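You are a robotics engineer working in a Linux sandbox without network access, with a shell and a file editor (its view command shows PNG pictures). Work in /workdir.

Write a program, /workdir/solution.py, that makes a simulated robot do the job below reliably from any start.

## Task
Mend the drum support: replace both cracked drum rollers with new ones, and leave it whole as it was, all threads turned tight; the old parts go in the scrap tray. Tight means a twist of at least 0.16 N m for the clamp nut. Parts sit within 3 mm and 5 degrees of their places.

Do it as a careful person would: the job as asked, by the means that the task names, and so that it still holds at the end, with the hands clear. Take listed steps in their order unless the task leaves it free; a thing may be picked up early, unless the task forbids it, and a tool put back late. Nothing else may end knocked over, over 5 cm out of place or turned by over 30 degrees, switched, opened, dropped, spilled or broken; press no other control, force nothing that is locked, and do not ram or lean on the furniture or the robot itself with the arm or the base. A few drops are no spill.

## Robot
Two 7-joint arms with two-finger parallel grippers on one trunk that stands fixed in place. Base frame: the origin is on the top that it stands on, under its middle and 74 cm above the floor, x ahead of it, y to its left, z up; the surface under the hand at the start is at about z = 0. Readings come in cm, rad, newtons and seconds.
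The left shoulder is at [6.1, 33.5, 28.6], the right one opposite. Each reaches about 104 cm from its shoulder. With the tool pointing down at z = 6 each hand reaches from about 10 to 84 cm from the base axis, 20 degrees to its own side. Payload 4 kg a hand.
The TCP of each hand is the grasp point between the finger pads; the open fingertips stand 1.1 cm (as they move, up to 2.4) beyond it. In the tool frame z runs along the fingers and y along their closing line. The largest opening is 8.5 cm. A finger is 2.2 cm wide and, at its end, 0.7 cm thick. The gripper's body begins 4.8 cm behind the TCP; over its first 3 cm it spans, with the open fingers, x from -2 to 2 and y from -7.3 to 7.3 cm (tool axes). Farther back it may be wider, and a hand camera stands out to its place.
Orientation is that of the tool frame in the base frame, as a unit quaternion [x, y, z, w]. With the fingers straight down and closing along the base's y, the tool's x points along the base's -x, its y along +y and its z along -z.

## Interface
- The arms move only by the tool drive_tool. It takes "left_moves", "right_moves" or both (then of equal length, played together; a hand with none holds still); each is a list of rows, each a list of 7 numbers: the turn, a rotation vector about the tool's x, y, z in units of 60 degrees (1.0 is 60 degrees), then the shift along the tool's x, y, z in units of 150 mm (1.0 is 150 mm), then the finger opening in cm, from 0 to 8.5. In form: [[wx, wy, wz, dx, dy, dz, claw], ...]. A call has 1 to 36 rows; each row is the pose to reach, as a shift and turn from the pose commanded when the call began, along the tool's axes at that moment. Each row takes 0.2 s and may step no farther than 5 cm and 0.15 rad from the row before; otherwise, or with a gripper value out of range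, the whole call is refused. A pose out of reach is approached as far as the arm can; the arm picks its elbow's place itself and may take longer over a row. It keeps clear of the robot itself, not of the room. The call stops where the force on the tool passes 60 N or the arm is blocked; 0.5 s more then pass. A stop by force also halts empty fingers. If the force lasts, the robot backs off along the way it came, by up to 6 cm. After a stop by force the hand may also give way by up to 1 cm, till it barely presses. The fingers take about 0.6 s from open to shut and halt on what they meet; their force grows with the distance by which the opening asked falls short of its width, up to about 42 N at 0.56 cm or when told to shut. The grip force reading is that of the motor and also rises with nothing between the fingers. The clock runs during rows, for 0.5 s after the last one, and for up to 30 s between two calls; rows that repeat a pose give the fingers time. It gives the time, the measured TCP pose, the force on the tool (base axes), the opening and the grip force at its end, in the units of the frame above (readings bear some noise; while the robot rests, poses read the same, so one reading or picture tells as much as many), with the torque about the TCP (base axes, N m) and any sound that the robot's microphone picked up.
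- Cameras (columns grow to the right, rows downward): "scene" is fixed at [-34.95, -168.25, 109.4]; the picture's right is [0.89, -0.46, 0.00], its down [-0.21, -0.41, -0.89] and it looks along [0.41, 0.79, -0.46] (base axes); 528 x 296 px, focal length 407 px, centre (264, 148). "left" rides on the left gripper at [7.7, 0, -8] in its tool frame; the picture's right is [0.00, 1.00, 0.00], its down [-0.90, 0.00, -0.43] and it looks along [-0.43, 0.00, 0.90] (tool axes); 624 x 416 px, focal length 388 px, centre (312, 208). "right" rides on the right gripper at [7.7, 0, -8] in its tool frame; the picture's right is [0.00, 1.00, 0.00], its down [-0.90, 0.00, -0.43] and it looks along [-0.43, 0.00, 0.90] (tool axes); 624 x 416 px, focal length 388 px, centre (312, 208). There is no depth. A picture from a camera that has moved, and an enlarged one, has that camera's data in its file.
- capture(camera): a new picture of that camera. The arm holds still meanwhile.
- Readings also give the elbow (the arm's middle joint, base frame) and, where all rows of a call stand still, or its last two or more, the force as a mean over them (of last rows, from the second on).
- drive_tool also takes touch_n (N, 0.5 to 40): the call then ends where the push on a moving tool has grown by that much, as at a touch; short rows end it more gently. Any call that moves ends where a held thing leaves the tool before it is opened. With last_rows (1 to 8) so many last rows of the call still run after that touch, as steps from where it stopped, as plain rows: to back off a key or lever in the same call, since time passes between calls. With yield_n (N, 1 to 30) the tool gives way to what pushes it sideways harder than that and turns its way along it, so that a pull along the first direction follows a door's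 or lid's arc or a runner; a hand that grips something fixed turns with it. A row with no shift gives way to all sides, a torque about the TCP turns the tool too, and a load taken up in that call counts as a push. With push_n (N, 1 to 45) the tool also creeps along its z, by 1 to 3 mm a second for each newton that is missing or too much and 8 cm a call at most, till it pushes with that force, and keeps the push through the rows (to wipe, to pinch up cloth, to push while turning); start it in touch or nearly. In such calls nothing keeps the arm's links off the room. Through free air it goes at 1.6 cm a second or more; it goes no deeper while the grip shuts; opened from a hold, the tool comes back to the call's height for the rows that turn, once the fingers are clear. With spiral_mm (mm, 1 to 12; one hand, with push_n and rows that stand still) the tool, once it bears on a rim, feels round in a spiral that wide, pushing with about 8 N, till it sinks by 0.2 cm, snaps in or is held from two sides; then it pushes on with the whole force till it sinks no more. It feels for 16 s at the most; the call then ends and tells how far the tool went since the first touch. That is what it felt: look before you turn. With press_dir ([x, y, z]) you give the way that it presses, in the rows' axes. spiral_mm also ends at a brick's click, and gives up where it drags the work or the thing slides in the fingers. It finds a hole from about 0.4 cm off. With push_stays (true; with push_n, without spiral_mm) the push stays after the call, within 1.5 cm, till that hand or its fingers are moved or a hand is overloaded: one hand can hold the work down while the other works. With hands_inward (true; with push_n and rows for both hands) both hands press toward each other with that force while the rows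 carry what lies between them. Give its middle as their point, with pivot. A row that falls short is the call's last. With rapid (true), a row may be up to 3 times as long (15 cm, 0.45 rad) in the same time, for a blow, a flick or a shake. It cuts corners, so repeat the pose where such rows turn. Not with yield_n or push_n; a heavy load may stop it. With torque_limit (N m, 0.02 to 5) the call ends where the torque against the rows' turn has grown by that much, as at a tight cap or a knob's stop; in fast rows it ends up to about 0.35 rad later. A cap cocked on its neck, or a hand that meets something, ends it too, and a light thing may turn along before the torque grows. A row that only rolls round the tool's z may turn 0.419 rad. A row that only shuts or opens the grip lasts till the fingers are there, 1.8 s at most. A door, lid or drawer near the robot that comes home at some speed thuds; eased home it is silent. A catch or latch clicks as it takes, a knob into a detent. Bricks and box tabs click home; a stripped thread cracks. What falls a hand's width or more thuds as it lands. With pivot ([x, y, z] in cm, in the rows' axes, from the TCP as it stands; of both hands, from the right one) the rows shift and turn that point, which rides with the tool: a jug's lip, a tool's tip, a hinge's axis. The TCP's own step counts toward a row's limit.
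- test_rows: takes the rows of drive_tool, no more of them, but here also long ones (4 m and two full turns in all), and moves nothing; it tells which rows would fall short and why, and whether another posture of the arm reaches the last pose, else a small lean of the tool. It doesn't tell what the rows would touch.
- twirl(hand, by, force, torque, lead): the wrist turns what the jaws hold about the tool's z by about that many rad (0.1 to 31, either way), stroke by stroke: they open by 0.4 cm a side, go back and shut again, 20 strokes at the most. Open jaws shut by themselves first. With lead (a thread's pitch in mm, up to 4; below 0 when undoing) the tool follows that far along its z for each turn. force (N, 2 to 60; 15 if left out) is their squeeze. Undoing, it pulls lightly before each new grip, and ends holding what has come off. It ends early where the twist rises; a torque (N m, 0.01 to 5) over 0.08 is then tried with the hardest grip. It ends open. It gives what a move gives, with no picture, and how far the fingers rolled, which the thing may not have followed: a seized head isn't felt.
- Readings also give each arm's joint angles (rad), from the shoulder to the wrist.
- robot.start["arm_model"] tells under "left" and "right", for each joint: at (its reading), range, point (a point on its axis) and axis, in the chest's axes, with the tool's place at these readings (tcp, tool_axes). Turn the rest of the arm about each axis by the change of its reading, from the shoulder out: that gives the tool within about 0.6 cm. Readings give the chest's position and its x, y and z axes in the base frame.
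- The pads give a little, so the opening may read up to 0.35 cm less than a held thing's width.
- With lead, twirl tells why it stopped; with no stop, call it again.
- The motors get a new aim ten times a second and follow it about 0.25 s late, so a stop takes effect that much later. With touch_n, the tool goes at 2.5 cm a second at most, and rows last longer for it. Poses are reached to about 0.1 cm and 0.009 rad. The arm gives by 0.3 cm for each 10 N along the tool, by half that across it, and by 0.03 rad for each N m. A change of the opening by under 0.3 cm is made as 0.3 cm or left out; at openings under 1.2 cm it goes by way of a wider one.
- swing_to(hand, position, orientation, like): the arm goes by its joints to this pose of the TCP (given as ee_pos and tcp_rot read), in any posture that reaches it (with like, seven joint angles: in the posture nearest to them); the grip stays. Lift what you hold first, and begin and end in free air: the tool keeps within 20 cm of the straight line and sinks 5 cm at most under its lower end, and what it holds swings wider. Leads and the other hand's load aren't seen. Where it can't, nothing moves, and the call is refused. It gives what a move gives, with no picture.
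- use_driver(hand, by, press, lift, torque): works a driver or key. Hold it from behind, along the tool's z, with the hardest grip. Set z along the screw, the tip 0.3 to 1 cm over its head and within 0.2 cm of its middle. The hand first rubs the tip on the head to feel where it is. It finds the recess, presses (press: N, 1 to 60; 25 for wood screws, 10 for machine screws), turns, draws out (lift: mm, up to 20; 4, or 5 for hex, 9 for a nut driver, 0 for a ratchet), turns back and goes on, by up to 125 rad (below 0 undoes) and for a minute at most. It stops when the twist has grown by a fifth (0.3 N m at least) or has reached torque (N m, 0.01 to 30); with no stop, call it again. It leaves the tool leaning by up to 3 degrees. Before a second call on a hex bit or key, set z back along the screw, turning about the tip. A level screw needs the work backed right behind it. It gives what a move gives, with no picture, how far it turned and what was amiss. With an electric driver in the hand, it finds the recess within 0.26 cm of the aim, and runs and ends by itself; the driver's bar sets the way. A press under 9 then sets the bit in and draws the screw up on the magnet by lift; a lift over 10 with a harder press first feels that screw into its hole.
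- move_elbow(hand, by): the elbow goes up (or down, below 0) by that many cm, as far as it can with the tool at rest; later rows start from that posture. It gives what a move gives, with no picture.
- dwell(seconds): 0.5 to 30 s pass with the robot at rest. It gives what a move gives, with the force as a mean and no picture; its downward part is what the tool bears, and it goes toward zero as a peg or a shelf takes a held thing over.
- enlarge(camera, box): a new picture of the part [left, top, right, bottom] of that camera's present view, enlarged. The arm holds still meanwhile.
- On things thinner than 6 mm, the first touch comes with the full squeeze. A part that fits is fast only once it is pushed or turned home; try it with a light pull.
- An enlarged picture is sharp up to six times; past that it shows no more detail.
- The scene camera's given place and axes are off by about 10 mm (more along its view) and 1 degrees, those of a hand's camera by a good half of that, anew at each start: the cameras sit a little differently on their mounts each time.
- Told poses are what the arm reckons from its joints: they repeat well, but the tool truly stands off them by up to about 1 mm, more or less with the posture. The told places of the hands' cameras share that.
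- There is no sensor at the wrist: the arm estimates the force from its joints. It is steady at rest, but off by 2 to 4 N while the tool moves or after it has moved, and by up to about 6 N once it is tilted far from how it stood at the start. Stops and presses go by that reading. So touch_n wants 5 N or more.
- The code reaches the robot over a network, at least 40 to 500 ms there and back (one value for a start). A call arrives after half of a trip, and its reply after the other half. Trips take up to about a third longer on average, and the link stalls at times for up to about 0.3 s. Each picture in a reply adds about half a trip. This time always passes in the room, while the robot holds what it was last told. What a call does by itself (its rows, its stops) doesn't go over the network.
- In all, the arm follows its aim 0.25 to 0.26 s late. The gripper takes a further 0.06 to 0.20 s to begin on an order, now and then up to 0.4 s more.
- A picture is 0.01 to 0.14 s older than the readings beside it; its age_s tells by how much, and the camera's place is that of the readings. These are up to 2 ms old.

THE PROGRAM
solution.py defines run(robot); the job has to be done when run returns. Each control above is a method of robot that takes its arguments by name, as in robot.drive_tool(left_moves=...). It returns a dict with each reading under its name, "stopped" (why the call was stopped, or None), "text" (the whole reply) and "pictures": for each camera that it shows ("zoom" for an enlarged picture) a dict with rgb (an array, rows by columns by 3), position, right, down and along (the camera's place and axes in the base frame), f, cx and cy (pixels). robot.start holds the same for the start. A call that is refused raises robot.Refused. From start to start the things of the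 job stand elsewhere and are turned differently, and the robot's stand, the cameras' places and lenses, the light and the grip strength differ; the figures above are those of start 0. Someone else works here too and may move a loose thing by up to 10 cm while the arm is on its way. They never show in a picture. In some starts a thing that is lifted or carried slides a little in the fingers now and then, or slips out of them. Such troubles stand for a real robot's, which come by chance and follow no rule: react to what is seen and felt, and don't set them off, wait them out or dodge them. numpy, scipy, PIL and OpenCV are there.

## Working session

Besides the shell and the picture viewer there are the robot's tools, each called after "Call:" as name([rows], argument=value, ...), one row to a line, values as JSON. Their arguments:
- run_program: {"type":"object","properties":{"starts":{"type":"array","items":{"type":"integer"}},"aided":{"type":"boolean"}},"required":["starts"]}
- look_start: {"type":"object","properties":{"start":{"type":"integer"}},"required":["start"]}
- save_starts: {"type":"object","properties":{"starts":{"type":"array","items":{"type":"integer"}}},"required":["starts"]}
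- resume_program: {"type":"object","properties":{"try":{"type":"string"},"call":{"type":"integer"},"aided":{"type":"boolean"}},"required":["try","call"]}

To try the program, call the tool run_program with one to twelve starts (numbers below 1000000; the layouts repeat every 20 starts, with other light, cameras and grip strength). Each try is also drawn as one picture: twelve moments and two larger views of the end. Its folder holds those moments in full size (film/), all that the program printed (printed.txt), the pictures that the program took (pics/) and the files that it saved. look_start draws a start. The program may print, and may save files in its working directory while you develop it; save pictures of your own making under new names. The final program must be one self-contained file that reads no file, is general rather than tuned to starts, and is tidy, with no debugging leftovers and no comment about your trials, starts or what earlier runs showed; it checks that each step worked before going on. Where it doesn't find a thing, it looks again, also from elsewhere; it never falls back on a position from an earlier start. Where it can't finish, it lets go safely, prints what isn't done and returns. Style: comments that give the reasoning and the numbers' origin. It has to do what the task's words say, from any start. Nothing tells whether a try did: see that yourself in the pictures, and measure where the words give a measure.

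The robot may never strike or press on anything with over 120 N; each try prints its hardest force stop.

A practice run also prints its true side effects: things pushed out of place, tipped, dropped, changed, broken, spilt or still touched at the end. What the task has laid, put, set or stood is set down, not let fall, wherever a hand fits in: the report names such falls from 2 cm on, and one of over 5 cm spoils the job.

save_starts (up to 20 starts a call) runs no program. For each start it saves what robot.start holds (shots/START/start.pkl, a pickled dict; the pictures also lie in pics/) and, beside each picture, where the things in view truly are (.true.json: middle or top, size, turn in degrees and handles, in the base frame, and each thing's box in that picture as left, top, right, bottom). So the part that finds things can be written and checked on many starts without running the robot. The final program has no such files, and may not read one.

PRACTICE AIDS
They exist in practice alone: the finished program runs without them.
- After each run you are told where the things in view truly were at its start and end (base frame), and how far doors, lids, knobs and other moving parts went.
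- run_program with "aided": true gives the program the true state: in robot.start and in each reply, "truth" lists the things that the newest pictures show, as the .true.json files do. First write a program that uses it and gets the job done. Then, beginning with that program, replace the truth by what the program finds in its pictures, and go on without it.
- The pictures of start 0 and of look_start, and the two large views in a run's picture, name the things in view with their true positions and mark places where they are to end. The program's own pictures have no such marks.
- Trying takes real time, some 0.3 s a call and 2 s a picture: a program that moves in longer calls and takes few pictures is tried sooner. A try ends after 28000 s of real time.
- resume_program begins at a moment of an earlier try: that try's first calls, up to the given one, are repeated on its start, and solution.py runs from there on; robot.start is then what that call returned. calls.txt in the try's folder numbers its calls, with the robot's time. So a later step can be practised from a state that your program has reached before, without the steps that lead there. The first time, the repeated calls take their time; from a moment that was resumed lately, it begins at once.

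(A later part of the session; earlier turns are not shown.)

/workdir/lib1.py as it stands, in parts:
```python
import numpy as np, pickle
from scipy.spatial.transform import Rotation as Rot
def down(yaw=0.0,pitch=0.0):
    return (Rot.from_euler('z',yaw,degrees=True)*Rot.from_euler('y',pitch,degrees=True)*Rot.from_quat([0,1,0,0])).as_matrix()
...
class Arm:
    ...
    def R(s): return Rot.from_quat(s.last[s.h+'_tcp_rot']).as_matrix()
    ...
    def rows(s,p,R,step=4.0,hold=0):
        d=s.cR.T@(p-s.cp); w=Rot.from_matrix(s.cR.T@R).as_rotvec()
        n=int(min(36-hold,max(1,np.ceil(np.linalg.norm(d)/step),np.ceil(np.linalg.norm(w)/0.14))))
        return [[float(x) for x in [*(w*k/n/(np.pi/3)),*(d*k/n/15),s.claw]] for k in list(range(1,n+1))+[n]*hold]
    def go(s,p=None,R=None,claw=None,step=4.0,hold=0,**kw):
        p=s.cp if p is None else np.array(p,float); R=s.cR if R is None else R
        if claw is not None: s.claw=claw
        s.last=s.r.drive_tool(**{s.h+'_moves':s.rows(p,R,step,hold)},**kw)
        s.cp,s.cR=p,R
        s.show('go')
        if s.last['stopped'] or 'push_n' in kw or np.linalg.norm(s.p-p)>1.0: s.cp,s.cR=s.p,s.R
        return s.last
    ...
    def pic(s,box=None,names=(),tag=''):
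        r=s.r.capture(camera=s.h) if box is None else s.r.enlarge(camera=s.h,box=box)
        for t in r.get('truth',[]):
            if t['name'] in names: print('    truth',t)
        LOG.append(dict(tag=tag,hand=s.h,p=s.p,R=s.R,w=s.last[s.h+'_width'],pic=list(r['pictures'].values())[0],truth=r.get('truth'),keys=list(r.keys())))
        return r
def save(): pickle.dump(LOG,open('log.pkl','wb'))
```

Call:
run_program(starts=[0,2,4,5,17,19], aided=true)

```text
start 0: the program ran to its end; ended at 66 s after 80 calls; force stops 0; side effects: none; picture: runs/005_start0/film.png
truly, at the start (base frame, cm): tie bar middle [55.0, 0.0, 8.6], turned -90.0 degrees; drum roller middle [44.9, 5.1, 1.5], turned -126.0 degrees; axle spacer middle [55.0, 10.0, 7.5], turned -90.0 degrees; drum roller middle [72.4, 27.6, 1.5], turned 19.0 degrees; axle spacer middle [55.0, -10.0, 7.5], turned -90.0 degrees; clamp nut middle [55.0, 10.0, 9.9], turned -90.0 degrees; clamp nut middle [55.0, -10.0, 9.9], turned -90.0 degrees; cracked drum roller middle [55.0, 10.0, 5.3], turned -90.0 degrees; cracked drum roller middle [55.0, -10.0, 5.3], turned -90.0 degrees; scrap top [55.0, -29.0, 0.4], turned -90.0 degrees; scrap tray middle [55.0, -29.0, 1.5], turned -90.0 degrees; leaflet middle [82.0, -10.6, 13.3], turned -83.0 degrees
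truly, at the end (base frame, cm): tie bar middle [55.0, 0.0, 8.6], turned -90.0 degrees; drum roller middle [44.9, 5.1, 1.5], turned -126.0 degrees; axle spacer middle [55.0, 10.0, 7.5], turned -90.0 degrees; drum roller middle [72.4, 27.6, 1.5], turned 19.0 degrees; axle spacer middle [55.0, -10.0, 7.5], turned -90.0 degrees; clamp nut middle [55.0, 10.0, 9.9], turned -90.0 degrees; clamp nut middle [55.0, -10.0, 9.9], turned -90.0 degrees; cracked drum roller middle [55.0, 10.0, 5.3], turned -90.0 degrees; cracked drum roller middle [55.0, -10.0, 5.3], turned -90.0 degrees; scrap top [55.0, -29.0, 0.4], turned -90.0 degrees; scrap tray middle [55.0, -29.0, 1.5], turned -90.0 degrees; leaflet middle [82.0, -10.6, 13.3], turned -83.0 degrees
.143, 1.223, -1.515, 1.379, 1.22, 1.585, 1.913] []
go l t 34.1 p [55.15, 10.09, 13.58] e [-0.03 -0.09  0.08] [0.    0.    0.002] F [-0.6, -0.8, -0.1] M [0.24, -0.02, 0.06] w 8.5 g 0.1 J [-0.143, 1.223, -1.515, 1.379, 1.22, 1.585, 1.913] []
go l t 35.5 p [55.15, 10.09, 13.58] e [-0.03 -0.09  0.08] [0.    0.    0.002] F [-0.7, -0.9, -0.1] M [0.23, -0.03, 0.06] w 8.5 g 0.1 J [-0.143, 1.223, -1.515, 1.379, 1.22, 1.585, 1.913] []
go l t 38.8 p [39.89, 39.79, 30.02] e [-0.11 -0.21  0.02] [ 0.002 -0.004  0.   ] F [-1.3, 1.3, 0.3] M [-0.18, -0.33, 0.01] w 8.5 g 0.2 J [-1.094, 0.93, -1.965, 1.745, 0.86, 1.77, 2.283] []
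go r t 42.0 p [55.03, -10.07, 22.03] e [ 0.03 -0.07  0.03] [ 0.002  0.    -0.002] F [0.5, 1.6, 2.1] M [-0.28, 0.17, -0.02] w 8.5 g 0.0 J [-0.059, 0.853, -1.08, 1.253, 0.735, 1.438, 2.192] []
go r t 44.2 p [49.05, -4.0, 18.04] e [0.05 0.   0.04] [ 0.     0.    -0.002] F [0.1, 0.5, 1.5] M [0.0, 0.1, -0.06] w 8.5 g 0.0 J [0.058, 0.846, -1.052, 1.414, 0.74, 1.304, 1.986] []
go r t 46.9 p [60.96, -15.98, 18.01] e [-0.04  0.02  0.01] [ 0.     0.    -0.002] F [-0.4, 1.7, 1.1] M [-0.26, 0.0, 0.06] w 8.5 g 0.1 J [-0.14, 0.955, -1.042, 1.173, 0.794, 1.415, 2.344] []
go r t 49.2 p [54.97, -9.92, 15.05] e [-0.03  0.08  0.05] [ 0.002  0.    -0.002] F [0.8, 0.9, 0.3] M [-0.14, 0.07, 0.07] w 8.5 g 0.0 J [-0.058, 0.923, -1.026, 1.367, 0.791, 1.285, 2.136] []
go r t 52.5 p [55.05, -10.03, 15.02] e [ 0.05 -0.03  0.02] [-0.     0.006 -0.006] F [3.4, 0.4, 1.1] M [-0.06, 0.46, -0.06] w 8.5 g 0.1 J [0.082, 0.791, -0.665, 1.367, 0.497, 1.155, 0.763] []
go r t 55.8 p [55.0, -9.99, 15.06] e [0.   0.01 0.06] [ 0.004  0.    -0.002] F [0.9, 1.3, 1.4] M [-0.14, 0.2, -0.1] w 8.5 g 0.0 J [0.279, 0.705, -0.276, 1.384, 0.197, 1.079, -0.586] []
go r t 57.1 p [54.96, -10.0, 21.05] e [-0.04  0.    0.05] [ 0.004 -0.002  0.002] F [0.5, 0.4, 1.1] M [-0.01, 0.05, -0.01] w 8.5 g 0.1 J [0.279, 0.642, -0.283, 1.293, 0.176, 1.227, -0.565] []
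go r t 60.4 p [55.05, -10.01, 21.02] e [ 0.05 -0.01  0.02] [ 0.001 -0.004  0.003] F [1.4, 1.8, 2.6] M [-0.25, 0.2, -0.05] w 8.5 g 0.1 J [0.089, 0.717, -0.667, 1.283, 0.438, 1.283, 0.82] []
go r t 63.7 p [55.04, -10.03, 21.0] e [ 0.04 -0.03  0.  ] [ 0.004 -0.002  0.006] F [1.0, 0.9, 1.9] M [-0.17, 0.17, -0.05] w 8.5 g 0.1 J [-0.051, 0.843, -1.031, 1.276, 0.707, 1.393, 2.211] []
go r t 65.1 p [55.0, -9.97, 13.53] e [0.   0.03 0.03] [0.    0.    0.002] F [1.0, 1.2, 1.9] M [-0.18, 0.21, -0.05] w 8.5 g 0.1 J [-0.049, 0.93, -0.991, 1.386, 0.785, 1.243, 2.14] []

start 2: the program crashed; ended at 1 s after 1 calls; force stops 0; side effects: none; picture: runs/005_start2/film.png
truly, at the start (base frame, cm): tie bar middle [55.0, -5.0, 8.6], turned -90.0 degrees; drum roller middle [59.2, 19.0, 1.5], turned -138.0 degrees; axle spacer middle [55.0, 5.0, 7.5], turned -90.0 degrees; drum roller middle [58.4, 36.7, 1.5], turned 14.0 degrees; axle spacer middle [55.0, -15.0, 7.5], turned -90.0 degrees; clamp nut middle [55.0, 5.0, 9.9], turned -90.0 degrees; clamp nut middle [55.0, -15.0, 9.9], turned -90.0 degrees; cracked drum roller middle [55.0, 5.0, 5.3], turned -90.0 degrees; cracked drum roller middle [55.0, -15.0, 5.3], turned -90.0 degrees; scrap top [55.0, -34.0, 0.4], turned -90.0 degrees; scrap tray middle [55.0, -34.0, 1.5], turned -90.0 degrees; leaflet middle [76.1, 0.8, 13.3], turned -89.0 degrees
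truly, at the end (base frame, cm): tie bar middle [55.0, -5.0, 8.6], turned -90.0 degrees; drum roller middle [59.2, 19.0, 1.5], turned -138.0 degrees; axle spacer middle [55.0, 5.0, 7.5], turned -90.0 degrees; drum roller middle [58.4, 36.7, 1.5], turned 14.0 degrees; axle spacer middle [55.0, -15.0, 7.5], turned -90.0 degrees; clamp nut middle [55.0, 5.0, 9.9], turned -90.0 degrees; clamp nut middle [55.0, -15.0, 9.9], turned -90.0 degrees; cracked drum roller middle [55.0, 5.0, 5.3], turned -90.0 degrees; cracked drum roller middle [55.0, -15.0, 5.3], turned -90.0 degrees; scrap top [55.0, -34.0, 0.4], turned -90.0 degrees; scrap tray middle [55.0, -34.0, 1.5], turned -90.0 degrees; leaflet middle [76.1, 0.8, 13.3], turned -89.0 degrees
Traceback (most recent call last):
  File "solution.py", line 44, in run
    R.test([55,0,15],down(90)); R.test([55,0,15],down(-90)); R.test([95,0,15],down(0)); R.test([5,0,15],down(0)); R.test(L.p,down(0))
    ~~~~~~^^^^^^^^^^^^^^^^^^^^
  File "solution.py", line 30, in test
    r=s.r.test_rows(**{s.h+'_moves':s.rows(np.array(p,float),R,step=50)}); print('TEST',p,{k:v for k,v in r.items()})
Refused: 8.51 is not a number from 0 to 8.5

start 4: the program crashed; ended at 0 s after 1 calls; force stops 0; side effects: none; picture: runs/005_start4/film.png
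truly, at the start (base frame, cm): tie bar middle [60.0, 0.0, 8.6], turned -90.0 degrees; drum roller middle [45.4, 30.0, 1.5], turned 24.0 degrees; axle spacer middle [60.0, 10.0, 7.5], turned -90.0 degrees; drum roller middle [70.3, 24.6, 1.5], turned 116.0 degrees; axle spacer middle [60.0, -10.0, 7.5], turned -90.0 degrees; clamp nut middle [60.0, 10.0, 9.9], turned -90.0 degrees; clamp nut middle [60.0, -10.0, 9.9], turned -90.0 degrees; cracked drum roller middle [60.0, 10.0, 5.3], turned -90.0 degrees; cracked drum roller middle [60.0, -10.0, 5.3], turned -90.0 degrees; scrap top [60.0, -29.0, 0.4], turned -90.0 degrees; scrap tray middle [60.0, -29.0, 1.5], turned -90.0 degrees
truly, at the end (base frame, cm): tie bar middle [60.0, 0.0, 8.6], turned -90.0 degrees; drum roller middle [45.4, 30.0, 1.5], turned 24.0 degrees; axle spacer middle [60.0, 10.0, 7.5], turned -90.0 degrees; drum roller middle [70.3, 24.6, 1.5], turned 116.0 degrees; axle spacer middle [60.0, -10.0, 7.5], turned -90.0 degrees; clamp nut middle [60.0, 10.0, 9.9], turned -90.0 degrees; clamp nut middle [60.0, -10.0, 9.9], turned -90.0 degrees; cracked drum roller middle [60.0, 10.0, 5.3], turned -90.0 degrees; cracked drum roller middle [60.0, -10.0, 5.3], turned -90.0 degrees; scrap top [60.0, -29.0, 0.4], turned -90.0 degrees; scrap tray middle [60.0, -29.0, 1.5], turned -90.0 degrees
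Traceback (most recent call last):
  File "solution.py", line 44, in run
    R.test([55,0,15],down(90)); R.test([55,0,15],down(-90)); R.test([95,0,15],down(0)); R.test([5,0,15],down(0)); R.test(L.p,down(0))
    ~~~~~~^^^^^^^^^^^^^^^^^^^^
  File "solution.py", line 30, in test
    r=s.r.test_rows(**{s.h+'_moves':s.rows(np.array(p,float),R,step=50)}); print('TEST',p,{k:v for k,v in r.items()})
Refused: 8.52 is not a number from 0 to 8.5

start 5: the program crashed; ended at 0 s after 1 calls; force stops 0; side effects: none; picture: runs/005_start5/film.png
truly, at the start (base frame, cm): tie bar middle [55.0, 5.0, 8.6], turned -90.0 degrees; drum roller middle [51.3, 41.8, 1.5], turned 71.0 degrees; axle spacer middle [55.0, 15.0, 7.5], turned -90.0 degrees; drum roller middle [62.9, 26.6, 1.5], turned -30.0 degrees; axle spacer middle [55.0, -5.0, 7.5], turned -90.0 degrees; clamp nut middle [55.0, 15.0, 9.9], turned -90.0 degrees; clamp nut middle [55.0, -5.0, 9.9], turned -90.0 degrees; cracked drum roller middle [55.0, 15.0, 5.3], turned -90.0 degrees; cracked drum roller middle [55.0, -5.0, 5.3], turned -90.0 degrees; scrap top [55.0, -24.0, 0.4], turned -90.0 degrees; scrap tray middle [55.0, -24.0, 1.5], turned -90.0 degrees
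truly, at the end (base frame, cm): tie bar middle [55.0, 5.0, 8.6], turned -90.0 degrees; drum roller middle [51.3, 41.8, 1.5], turned 71.0 degrees; axle spacer middle [55.0, 15.0, 7.5], turned -90.0 degrees; drum roller middle [62.9, 26.6, 1.5], turned -30.0 degrees; axle spacer middle [55.0, -5.0, 7.5], turned -90.0 degrees; clamp nut middle [55.0, 15.0, 9.9], turned -90.0 degrees; clamp nut middle [55.0, -5.0, 9.9], turned -90.0 degrees; cracked drum roller middle [55.0, 15.0, 5.3], turned -90.0 degrees; cracked drum roller middle [55.0, -5.0, 5.3], turned -90.0 degrees; scrap top [55.0, -24.0, 0.4], turned -90.0 degrees; scrap tray middle [55.0, -24.0, 1.5], turned -90.0 degrees
Traceback (most recent call last):
  File "solution.py", line 44, in run
    R.test([55,0,15],down(90)); R.test([55,0,15],down(-90)); R.test([95,0,15],down(0)); R.test([5,0,15],down(0)); R.test(L.p,down(0))
    ~~~~~~^^^^^^^^^^^^^^^^^^^^
  File "solution.py", line 30, in test
    r=s.r.test_rows(**{s.h+'_moves':s.rows(np.array(p,float),R,step=50)}); print('TEST',p,{k:v for k,v in r.items()})
Refused: 8.51 is not a number from 0 to 8.5

start 17: the program crashed; ended at 0 s after 1 calls; force stops 0; side effects: none; picture: runs/005_start17/film.png
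truly, at the start (base frame, cm): tie bar middle [55.0, 5.0, 8.6], turned -90.0 degrees; drum roller middle [67.3, 26.8, 1.5], turned -132.0 degrees; axle spacer middle [55.0, 15.0, 7.5], turned -90.0 degrees; drum roller middle [53.8, 48.6, 1.5], turned -66.0 degrees; axle spacer middle [55.0, -5.0, 7.5], turned -90.0 degrees; clamp nut middle [55.0, 15.0, 9.9], turned -90.0 degrees; clamp nut middle [55.0, -5.0, 9.9], turned -90.0 degrees; cracked drum roller middle [55.0, 15.0, 5.3], turned -90.0 degrees; cracked drum roller middle [55.0, -5.0, 5.3], turned -90.0 degrees; scrap top [55.0, -24.0, 0.4], turned -90.0 degrees; scrap tray middle [55.0, -24.0, 1.5], turned -90.0 degrees
truly, at the end (base frame, cm): tie bar middle [55.0, 5.0, 8.6], turned -90.0 degrees; drum roller middle [67.3, 26.8, 1.5], turned -132.0 degrees; axle spacer middle [55.0, 15.0, 7.5], turned -90.0 degrees; drum roller middle [53.8, 48.6, 1.5], turned -66.0 degrees; axle spacer middle [55.0, -5.0, 7.5], turned -90.0 degrees; clamp nut middle [55.0, 15.0, 9.9], turned -90.0 degrees; clamp nut middle [55.0, -5.0, 9.9], turned -90.0 degrees; cracked drum roller middle [55.0, 15.0, 5.3], turned -90.0 degrees; cracked drum roller middle [55.0, -5.0, 5.3], turned -90.0 degrees; scrap top [55.0, -24.0, 0.4], turned -90.0 degrees; scrap tray middle [55.0, -24.0, 1.5], turned -90.0 degrees
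Traceback (most recent call last):
  File "solution.py", line 44, in run
    R.test([55,0,15],down(90)); R.test([55,0,15],down(-90)); R.test([95,0,15],down(0)); R.test([5,0,15],down(0)); R.test(L.p,down(0))
    ~~~~~~^^^^^^^^^^^^^^^^^^^^
  File "solution.py", line 30, in test
    r=s.r.test_rows(**{s.h+'_moves':s.rows(np.array(p,float),R,step=50)}); print('TEST',p,{k:v for k,v in r.items()})
Refused: 8.52 is not a number from 0 to 8.5

start 19: the program crashed; ended at 0 s after 1 calls; force stops 0; side effects: none; picture: runs/005_start19/film.png
truly, at the start (base frame, cm): tie bar middle [60.0, 0.0, 8.6], turned -90.0 degrees; drum roller middle [57.3, 21.5, 1.5], turned -15.0 degrees; axle spacer middle [60.0, 10.0, 7.5], turned -90.0 degrees; drum roller middle [74.2, 28.3, 1.5], turned 177.0 degrees; axle spacer middle [60.0, -10.0, 7.5], turned -90.0 degrees; clamp nut middle [60.0, 10.0, 9.9], turned -90.0 degrees; clamp nut middle [60.0, -10.0, 9.9], turned -90.0 degrees; cracked drum roller middle [60.0, 10.0, 5.3], turned -90.0 degrees; cracked drum roller middle [60.0, -10.0, 5.3], turned -90.0 degrees; scrap top [60.0, -29.0, 0.4], turned -90.0 degrees; scrap tray middle [60.0, -29.0, 1.5], turned -90.0 degrees
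truly, at the end (base frame, cm): tie bar middle [60.0, 0.0, 8.6], turned -90.0 degrees; drum roller middle [57.3, 21.5, 1.5], turned -15.0 degrees; axle spacer middle [60.0, 10.0, 7.5], turned -90.0 degrees; drum roller middle [74.2, 28.3, 1.5], turned 177.0 degrees; axle spacer middle [60.0, -10.0, 7.5], turned -90.0 degrees; clamp nut middle [60.0, 10.0, 9.9], turned -90.0 degrees; clamp nut middle [60.0, -10.0, 9.9], turned -90.0 degrees; cracked drum roller middle [60.0, 10.0, 5.3], turned -90.0 degrees; cracked drum roller middle [60.0, -10.0, 5.3], turned -90.0 degrees; scrap top [60.0, -29.0, 0.4], turned -90.0 degrees; scrap tray middle [60.0, -29.0, 1.5], turned -90.0 degrees
Traceback (most recent call last):
  File "solution.py", line 44, in run
    R.test([55,0,15],down(90)); R.test([55,0,15],down(-90)); R.test([95,0,15],down(0)); R.test([5,0,15],down(0)); R.test(L.p,down(0))
    ~~~~~~^^^^^^^^^^^^^^^^^^^^
  File "solution.py", line 30, in test
    r=s.r.test_rows(**{s.h+'_moves':s.rows(np.array(p,float),R,step=50)}); print('TEST',p,{k:v for k,v in r.items()})
Refused: 8.52 is not a number from 0 to 8.5
```

```bash
cd /workdir; ls runs; cut -c1-900 runs/005_start0/printed.txt | sed 's/ M \[[^]]*\]//'
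```

```text
002_start0
003_start0
004_start0
005_start0
005_start17
005_start19
005_start2
005_start4
005_start5
TEST [55, 0, 15] {'stopped': None, 'text': 'right hand would fall short: row 10, 11, 12 (row 10: joint 6, 7 at its end (1 is at the shoulder); short by 0.7 cm and 0.035 rad; another posture of the arm reaches the last pose)', 'right hand would fall short': 'row 10, 11, 12 (row 10: joint 6, 7 at its end (1 is at the shoulder); short by 0.7 cm and 0.035 rad; another posture of the arm reaches the last pose)', 'truth': [{'name': 'tie bar', 'centre': [55.0, 0.0, 8.6], 'size': [23.2, 2.6, 0.9], 'yaw': -90.0, 'tilt': 0, 'foot_top_z': [8.2, 9.1]}, {'name': 'drum roller', 'centre': [44.9, 5.1, 1.5], 'size': [5.8, 5.7, 3.0], 'yaw': -126.0, 'tilt': 0, 'foot_top_z': [0.0, 3.0]}, {'name': 'axle spacer', 'centre': [55.0, 10.0, 7.5], 'size': [2.2, 2.2, 1.4], 'yaw': -90.0, 'tilt': 0, 'foot_top_z': [6.8, 8.2]}, {'name': 'drum roller', 'centre': [72.4, 27.6, 1.5], 'size': [5.8, 5.7, 3.0], 'yaw': 19.0, 't
TEST [55, 0, 15] {'stopped': None, 'text': 'every row is in reach', 'every row is in reach': '', 'truth': [{'name': 'tie bar', 'centre': [55.0, 0.0, 8.6], 'size': [23.2, 2.6, 0.9], 'yaw': -90.0, 'tilt': 0, 'foot_top_z': [8.2, 9.1]}, {'name': 'drum roller', 'centre': [44.9, 5.1, 1.5], 'size': [5.8, 5.7, 3.0], 'yaw': -126.0, 'tilt': 0, 'foot_top_z': [0.0, 3.0]}, {'name': 'axle spacer', 'centre': [55.0, 10.0, 7.5], 'size': [2.2, 2.2, 1.4], 'yaw': -90.0, 'tilt': 0, 'foot_top_z': [6.8, 8.2]}, {'name': 'drum roller', 'centre': [72.4, 27.6, 1.5], 'size': [5.8, 5.7, 3.0], 'yaw': 19.0, 'tilt': 0, 'foot_top_z': [0.0, 3.0]}, {'name': 'axle spacer', 'centre': [55.0, -10.0, 7.5], 'size': [2.2, 2.2, 1.4], 'yaw': -90.0, 'tilt': 0, 'foot_top_z': [6.8, 8.2]}, {'name': 'clamp nut', 'centre': [55.0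, 10.0, 9.9], 'size': [2.6, 2.6, 1.6], 'yaw': -90.0, 'tilt': 0, 'foot_top_z': [9.1, 10.7]}, {'name': 'clamp nu
TEST [95, 0, 15] {'stopped': None, 'text': 'right hand would fall short: row 2 (row 2: joint 4 at its end (1 is at the shoulder); short by 27.3 cm and 0.0 rad; no clear posture reaches the last pose from here)', 'right hand would fall short': 'row 2 (row 2: joint 4 at its end (1 is at the shoulder); short by 27.3 cm and 0.0 rad; no clear posture reaches the last pose from here)', 'truth': [{'name': 'tie bar', 'centre': [55.0, 0.0, 8.6], 'size': [23.2, 2.6, 0.9], 'yaw': -90.0, 'tilt': 0, 'foot_top_z': [8.2, 9.1]}, {'name': 'drum roller', 'centre': [44.9, 5.1, 1.5], 'size': [5.8, 5.7, 3.0], 'yaw': -126.0, 'tilt': 0, 'foot_top_z': [0.0, 3.0]}, {'name': 'axle spacer', 'centre': [55.0, 10.0, 7.5], 'size': [2.2, 2.2, 1.4], 'yaw': -90.0, 'tilt': 0, 'foot_top_z': [6.8, 8.2]}, {'name': 'drum roller', 'centre': [72.4, 27.6, 1.5], 'size': [5.8, 5.7, 3.0], 'yaw': 19.0, 'tilt': 0, 'foot_top_z': [0.0,
TEST [5, 0, 15] {'stopped': None, 'text': "right hand would fall short: row 2 (row 2: the arm would meet the robot's body; short by 3.2 cm and 0.0 rad; no clear posture reaches the last pose from here; it does with the tool turned by [0.0, 0.262, 0.0] rad about the base axes)", 'right hand would fall short': "row 2 (row 2: the arm would meet the robot's body; short by 3.2 cm and 0.0 rad; no clear posture reaches the last pose from here; it does with the tool turned by [0.0, 0.262, 0.0] rad about the base axes)", 'truth': [{'name': 'tie bar', 'centre': [55.0, 0.0, 8.6], 'size': [23.2, 2.6, 0.9], 'yaw': -90.0, 'tilt': 0, 'foot_top_z': [8.2, 9.1]}, {'name': 'drum roller', 'centre': [44.9, 5.1, 1.5], 'size': [5.8, 5.7, 3.0], 'yaw': -126.0, 'tilt': 0, 'foot_top_z': [0.0, 3.0]}, {'name':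 'axle spacer', 'centre': [55.0, 10.0, 7.5], 'size': [2.2, 2.2, 1.4], 'yaw': -90.0, 'tilt': 0, 'foot_top_z':
TEST [43.98 13.31 31.24] {'stopped': None, 'text': 'right hand would fall short: row 1 (row 1: the arm would meet the other arm; short by 10.1 cm and 0.0 rad; no clear posture reaches the last pose from here; it does with the tool turned by [0.367, 0.367, 0.0] rad about the base axes)', 'right hand would fall short': 'row 1 (row 1: the arm would meet the other arm; short by 10.1 cm and 0.0 rad; no clear posture reaches the last pose from here; it does with the tool turned by [0.367, 0.367, 0.0] rad about the base axes)', 'truth': [{'name': 'tie bar', 'centre': [55.0, 0.0, 8.6], 'size': [23.2, 2.6, 0.9], 'yaw': -90.0, 'tilt': 0, 'foot_top_z': [8.2, 9.1]}, {'name': 'drum roller', 'centre': [44.9, 5.1, 1.5], 'size': [5.8, 5.7, 3.0], 'yaw': -126.0, 'tilt': 0, 'foot_top_z': [0.0, 3.0]}, {'name': 'axle spacer', 'centre': [55.0, 10.0, 7.5], 'size': [2.2, 2.2, 1.4], 'yaw': -90.0, 'tilt': 0, 'foo
go r t 2.6 p [40.01, -40.03, 29.99] e [ 0.01 -0.03 -0.01] [0. 0. 0.] F [1.1, 1.5, 0.9] w 8.5 g 0.1 J [-1.237, 0.541, -1.576, 1.737, 0.546, 1.431, 2.716] []
go l t 4.8 p [55.04, 9.95, 22.1] e [ 0.04 -0.05  0.1 ] [ 0.002  0.    -0.002] F [-2.0, 0.0, 0.9] w 8.5 g 0.1 J [0.218, 0.656, -0.41, 1.262, 0.258, 1.274, 2.519] []
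go l t 7.3 p [49.0, 16.01, 17.93] e [ 0.    0.01 -0.07] [ 0.002  0.    -0.002] F [-1.6, -0.2, -1.1] w 8.5 g 0.1 J [0.091, 0.532, -0.429, 1.637, 0.251, 1.028, 2.546] []
go l t 10.0 p [61.07, 4.01, 18.07] e [0.07 0.01 0.07] [ 0.002  0.    -0.002] F [-0.5, 2.5, -1.3] w 8.5 g 0.0 J [0.328, 0.887, -0.391, 0.942, 0.307, 1.361, 2.494] []
go l t 12.2 p [55.05, 9.86, 14.98] e [ 0.05 -0.14 -0.02] [ 0.002  0.    -0.002] F [-1.7, 0.4, -1.3] w 8.5 g 0.0 J [0.223, 0.728, -0.389, 1.375, 0.288, 1.096, 2.489] []
go l t 15.8 p [55.13, 9.96, 15.01] e [ 0.13 -0.04  0.01] [-0.     0.003  0.355] F [-1.9, 0.6, -0.2] w 8.5 g 0.1 J [-0.099, 1.426, -1.874, 1.358, 1.485, 1.895, 3.061] ['left hand out of reach, approached as far as the arm can: row 10 (row 10: joint 7 at its end (1 is at the shoulder); short by 0.0 cm and 0.087 rad)']
go l t 17.6 p [55.01, 9.99, 14.97] e [ 0.01 -0.01 -0.03] [0.    0.    1.916] F [-0.3, 1.0, -0.5] w 8.5 g 0.0 J [-0.079, 1.48, -1.965, 1.365, 1.559, 1.974, 3.06] ['left hand out of reach, approached as far as the arm can: row 1 (row 1: joint 7 at its end (1 is at the shoulder); short by 0.0 cm and 0.122 rad)']
go l t 18.9 p [54.91, 9.99, 19.03] e [-0.09 -0.01 -1.97] [-0.002  0.002  1.926] F [-0.7, 0.9, -0.6] w 8.5 g 0.1 J [-0.052, 1.436, -2.037, 1.314, 1.553, 2.051, 3.06] ['left hand out of reach, approached as far as the arm can: row 2 (row 2: joint 6, 7 at its end (1 is at the shoulder); short by 2.0 cm and 0.0 rad)']
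go l t 20.0 p [54.8, 10.06, 18.93] e [-0.2   0.06 -2.07] [-0.003 -0.     0.345] F [-0.4, 1.4, -0.5] w 8.5 g 0.0 J [-0.054, 1.438, -2.037, 1.318, 1.552, 2.051, 3.067] ['left hand out of reach, approached as far as the arm can: row 1 (row 1: joint 6, 7 at its end (1 is at the shoulder); short by 0.6 cm and 0.122 rad)']
go l t 22.7 p [54.94, 9.91, 21.08] e [-0.06 -0.09  0.08] [ 0.002 -0.002  0.006] F [-1.3, 1.6, -0.5] w 8.5 g 0.1 J [-0.12, 1.115, -1.559, 1.269, 1.133, 1.691, 1.965] []
go l t 24.1 p [54.99, 9.95, 13.52] e [-0.01 -0.05  0.02] [0.002 0.    0.002] F [0.0, -0.7, -0.2] w 8.5 g 0.0 J [-0.14, 1.225, -1.515, 1.381, 1.222, 1.587, 1.906] []
go l t 25.2 p [54.98, 9.97, 13.57] e [-0.05 -0.03  0.07] [ 0.    -0.002  0.002] F [-0.3, -0.3, -0.6] w 8.5 g 0.1 J [-0.141, 1.223, -1.517, 1.382, 1.22, 1.585, 1.906] []
go l t 26.0 p [55.06, 9.93, 13.57] e [ 0.   -0.07  0.07] [0.002 0.    0.002] F [-0.4, -0.6, -0.1] w 8.5 g 0.1 J [-0.14, 1.223, -1.515, 1.379, 1.222, 1.585, 1.909] []
go l t 26.8 p [55.06, 9.93, 13.56] e [-0.03 -0.07  0.06] [0.    0.    0.002] F [-0.4, -0.5, -0.2] w 8.5 g 0.0 J [-0.14, 1.223, -1.515, 1.379, 1.222, 1.585, 1.909] []
go l t 27.6 p [55.06, 9.93, 13.57] e [-0.06 -0.07  0.07] [0.    0.    0.002] F [-0.5, -0.5, -0.2] w 8.5 g 0.0 J [-0.14, 1.223, -1.515, 1.379, 1.222, 1.585, 1.909] []
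go l t 28.4 p [55.06, 9.93, 13.57] e [-0.09 -0.07  0.07] [0.    0.    0.002] F [-0.4, -0.5, -0.2] w 8.5 g 0.0 J [-0.14, 1.223, -1.515, 1.379, 1.222, 1.585, 1.909] []
go l t 29.2 p [55.22, 9.97, 13.57] e [ 0.04 -0.03  0.07] [0.    0.    0.002] F [-0.6, -1.0, -0.5] w 8.5 g 0.1 J [-0.14, 1.225, -1.515, 1.374, 1.222, 1.587, 1.913] []
go l t 30.0 p [55.21, 9.97, 13.57] e [ 0.03 -0.06  0.07] [0.    0.    0.002] F [-0.7, -0.9, -0.6] w 8.5 g 0.0 J [-0.14, 1.225, -1.515, 1.374, 1.222, 1.587, 1.913] []
go l t 30.8 p [55.21, 9.97, 13.58] e [ 0.03 -0.09  0.08] [0.    0.    0.002] F [-0.6, -1.0, -0.5] w 8.5 g 0.0 J [-0.14, 1.225, -1.515, 1.374, 1.222, 1.587, 1.913] []
go l t 31.6 p [55.21, 9.97, 13.57] e [ 0.03 -0.12  0.07] [0.    0.    0.002] F [-0.7, -1.1, -0.5] w 8.5 g 0.0 J [-0.14, 1.225, -1.515, 1.374, 1.222, 1.587, 1.913] []
go l t 32.5 p [55.14, 10.09, 13.58] e [-0.04 -0.03  0.08] [0.    0.    0.002] F [-0.6, -1.0, -0.1] w 8.5 g 0.1 J [-0.143, 1.223, -1.515, 1.379, 1.22, 1.585, 1.913] []
go l t 33.3 p [55.15, 10.1, 13.58] e [-0.03 -0.05  0.08] [0.    0.    0.002] F [-0.6, -0.9, -0.1] w 8.5 g 0.0 J [-0.143, 1.223, -1.515, 1.379, 1.22, 1.585, 1.913] []
go l t 34.1 p [55.15, 10.09, 13.58] e [-0.03 -0.09  0.08] [0.    0.    0.002] F [-0.6, -0.8, -0.1] w 8.5 g 0.1 J [-0.143, 1.223, -1.515, 1.379, 1.22, 1.585, 1.913] []
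go l t 35.5 p [55.15, 10.09, 13.58] e [-0.03 -0.09  0.08] [0.    0.    0.002] F [-0.7, -0.9, -0.1] w 8.5 g 0.1 J [-0.143, 1.223, -1.515, 1.379, 1.22, 1.585, 1.913] []
go l t 38.8 p [39.89, 39.79, 30.02] e [-0.11 -0.21  0.02] [ 0.002 -0.004  0.   ] F [-1.3, 1.3, 0.3] w 8.5 g 0.2 J [-1.094, 0.93, -1.965, 1.745, 0.86, 1.77, 2.283] []
go r t 42.0 p [55.03, -10.07, 22.03] e [ 0.03 -0.07  0.03] [ 0.002  0.    -0.002] F [0.5, 1.6, 2.1] w 8.5 g 0.0 J [-0.059, 0.853, -1.08, 1.253, 0.735, 1.438, 2.192] []
go r t 44.2 p [49.05, -4.0, 18.04] e [0.05 0.   0.04] [ 0.     0.    -0.002] F [0.1, 0.5, 1.5] w 8.5 g 0.0 J [0.058, 0.846, -1.052, 1.414, 0.74, 1.304, 1.986] []
go r t 46.9 p [60.96, -15.98, 18.01] e [-0.04  0.02  0.01] [ 0.     0.    -0.002] F [-0.4, 1.7, 1.1] w 8.5 g 0.1 J [-0.14, 0.955, -1.042, 1.173, 0.794, 1.415, 2.344] []
go r t 49.2 p [54.97, -9.92, 15.05] e [-0.03  0.08  0.05] [ 0.002  0.    -0.002] F [0.8, 0.9, 0.3] w 8.5 g 0.0 J [-0.058, 0.923, -1.026, 1.367, 0.791, 1.285, 2.136] []
go r t 52.5 p [55.05, -10.03, 15.02] e [ 0.05 -0.03  0.02] [-0.     0.006 -0.006] F [3.4, 0.4, 1.1] w 8.5 g 0.1 J [0.082, 0.791, -0.665, 1.367, 0.497, 1.155, 0.763] []
go r t 55.8 p [55.0, -9.99, 15.06] e [0.   0.01 0.06] [ 0.004  0.    -0.002] F [0.9, 1.3, 1.4] w 8.5 g 0.0 J [0.279, 0.705, -0.276, 1.384, 0.197, 1.079, -0.586] []
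go r t 57.1 p [54.96, -10.0, 21.05] e [-0.04  0.    0.05] [ 0.004 -0.002  0.002] F [0.5, 0.4, 1.1] w 8.5 g 0.1 J [0.279, 0.642, -0.283, 1.293, 0.176, 1.227, -0.565] []
go r t 60.4 p [55.05, -10.01, 21.02] e [ 0.05 -0.01  0.02] [ 0.001 -0.004  0.003] F [1.4, 1.8, 2.6] w 8.5 g 0.1 J [0.089, 0.717, -0.667, 1.283, 0.438, 1.283, 0.82] []
go r t 63.7 p [55.04, -10.03, 21.0] e [ 0.04 -0.03  0.  ] [ 0.004 -0.002  0.006] F [1.0, 0.9, 1.9] w 8.5 g 0.1 J [-0.051, 0.843, -1.031, 1.276, 0.707, 1.393, 2.211] []
go r t 65.1 p [55.0, -9.97, 13.53] e [0.   0.03 0.03] [0.    0.    0.002] F [1.0, 1.2, 1.9] w 8.5 g 0.1 J [-0.049, 0.93, -0.991, 1.386, 0.785, 1.243, 2.14] []
```

```bash
cd /workdir; cp runs/005_start0/log.pkl cal0.pkl
python3 - <<'E'
s=open('lib1.py').read()
s=s.replace("s.claw]] for k","min(8.5,max(0,s.claw))]] for k")
s=s.replace("import numpy as np, pickle","import numpy as np, pickle, builtins\n_f=open('log.txt','w')\ndef print(*a): builtins.print(*a,file=_f,flush=True)")
s=s.replace("print('    truth',t)","print('    truth',t['name'],t['centre'],t['yaw'],t['tilt'])")
open('lib1.py','w').write(s)
E
cat lib1.py > solution.py; cat >> solution.py <<'E'
ALL=['clamp nut','tie bar','axle spacer','cracked drum roller','drum roller']
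def run(robot):
  try:
    L=Arm(robot,'left');R=Arm(robot,'right')
    H=[208,250,416,389]
    R.go([55,0,15],down(-90),claw=4.5)
    R.pic(tag='bar above')
    R.go([55,0,10.3])
    R.go(claw=0,hold=1)
    R.pic(tag='bar held on')
    R.go(R.cp+[0,0,4],step=0.5)
    R.pic(names=['tie bar'],tag='bar held')
    R.go([35,0,14.3]); R.pic(tag='bar held')
    R.go([35,0,4])
    R.go([35,0,1.5],touch_n=6,step=0.3)
    R.go(claw=4.5,hold=1)
    R.pic(names=['tie bar'],tag='bar down')
    R.go([35,0,16],claw=8.5)
    R.go([35,0,16],down(0)); R.pic(tag='bar table')
    R.go([55,-10,15],claw=4.5); R.pic(tag='spacer on'); R.pic([232,160,392,320],tag='spacer on')
    R.go([55,-10,9.4]); R.go(claw=0,hold=1); R.pic(H,tag='spacer held on')
    R.go(R.cp+[0,0,5],step=0.5); R.pic(names=['axle spacer'],tag='spacer held'); R.pic(H,tag='spacer held')
    R.go([42,-22,15]); R.go([42,-22,3.5]);R.go([42,-22,1.5],touch_n=6,step=0.3)
    R.go(claw=4.5,hold=1)
    R.go([42,-22,8],claw=8.5); R.pic(names=['axle spacer'],tag='spacer table'); R.pic([232,140,392,300],tag='spacer table')
    R.go([42,-22,15]);R.go([55,-10,15]); R.pic(tag='old on'); R.pic([232,160,392,320],tag='old on')
    R.go([55,-10,6.6]); R.go(claw=0,hold=1); R.pic(tag='old held on')
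    R.go(R.cp+[0,0,8.5],step=0.5); R.pic(names=ALL,tag='old held')
    R.go([51,-29,15]); R.go([51,-29,4.5]);R.go([51,-29,2],touch_n=6,step=0.3)
    R.go(claw=7.5,hold=1);R.pic(tag='old tray')
    R.go([51,-29,15],claw=8.5);R.go([55,-10,15]); R.pic(tag='bare'); R.pic([232,140,392,340],tag='bare')
    R.go([46,-10,16],down(0,-30)); R.go([46,-10,11],down(0,-45)); R.pic(tag='side'); R.pic([212,160,412,416],tag='side')
    R.go([46,-10,18],down(0,0))
    R.go([44.9,5.1,12]); R.go([44.9,5.1,2.8]); R.go(claw=0,hold=1); R.pic(tag='new held')
    R.go([44.9,5.1,15]); R.go([55,-10,15]); R.pic(names=ALL,tag='new held')
    for off in (0.45,0.3,0.15,0):
        print('roller off',off)
        R.go([55+off,-10,14.6]); R.go([55+off,-10,6.0],touch_n=6,step=0.3); R.pic(names=['drum roller'],tag='new try')
        if off: R.go([55+off,-10,14.6])
    R.go(claw=8.5,hold=1); R.go([55,-10,15]); R.pic(names=['drum roller'],tag='new on')
    R.go([42,-22,15],claw=4.5); R.go([42,-22,2.65]); R.go(claw=0,hold=1); R.go([42,-22,15]); R.go([55,-10,15]);R.pic(names=['axle spacer'],tag='spacer held')
    for off in (0.3,0.2,0.1,0):
        print('spacer off',off)
        R.go([55+off,-10,14.4]); R.go([55+off,-10,9.0],touch_n=6,step=0.3); R.pic(names=['axle spacer'],tag='spacer try')
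        if off: R.go([55+off,-10,14.4])
    R.go(claw=4.5,hold=1); R.go([55,-10,15]); R.pic(names=['axle spacer'],tag='spacer on new')
  finally:
    save()
E
```

```text
(no output)
```

Call:
resume_program(try="004_start0", call=44, aided=true)

```text
start 0: the program ran to its end; ended at 594 s after 104 calls; force stops 0; side effects: none; picture: runs/006_start0/film.png
truly, at the start (base frame, cm): tie bar middle [55.0, 0.0, 8.6], turned -90.0 degrees; drum roller middle [44.9, 5.1, 1.5], turned -126.0 degrees; axle spacer middle [55.0, 10.0, 7.5], turned -90.0 degrees; drum roller middle [72.4, 27.6, 1.5], turned 19.0 degrees; axle spacer middle [55.0, -10.0, 7.5], turned -90.0 degrees; clamp nut middle [55.0, 10.0, 9.9], turned -90.0 degrees; clamp nut middle [55.0, -10.0, 9.9], turned -90.0 degrees; cracked drum roller middle [55.0, 10.0, 5.3], turned -90.0 degrees; cracked drum roller middle [55.0, -10.0, 5.3], turned -90.0 degrees; scrap top [55.0, -29.0, 0.4], turned -90.0 degrees; scrap tray middle [55.0, -29.0, 1.5], turned -90.0 degrees; leaflet middle [82.0, -10.6, 13.3], turned -83.0 degrees
truly, at the end (base frame, cm): tie bar middle [35.0, 0.0, 0.5], turned -90.0 degrees; drum roller middle [55.0, -10.0, 5.3], turned -132.0 degrees; axle spacer middle [55.0, 10.0, 7.5], turned -90.0 degrees; thrust washer middle [54.9, -10.0, 3.7], turned -90.0 degrees; drum roller middle [72.4, 27.6, 1.5], turned 19.0 degrees; axle spacer middle [55.1, -10.0, 7.5], turned -90.0 degrees; clamp nut middle [42.1, 16.0, 0.8], turned 92.0 degrees; cracked drum roller middle [55.0, 10.0, 5.3], turned -90.0 degrees; cracked drum roller middle [51.1, -29.1, 1.9], turned -90.0 degrees; scrap top [55.0, -29.0, 0.4], turned -90.0 degrees; scrap tray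 middle [55.0, -29.0, 1.5], turned -90.0 degrees; leaflet middle [82.0, -10.6, 13.3], turned -83.0 degrees
```

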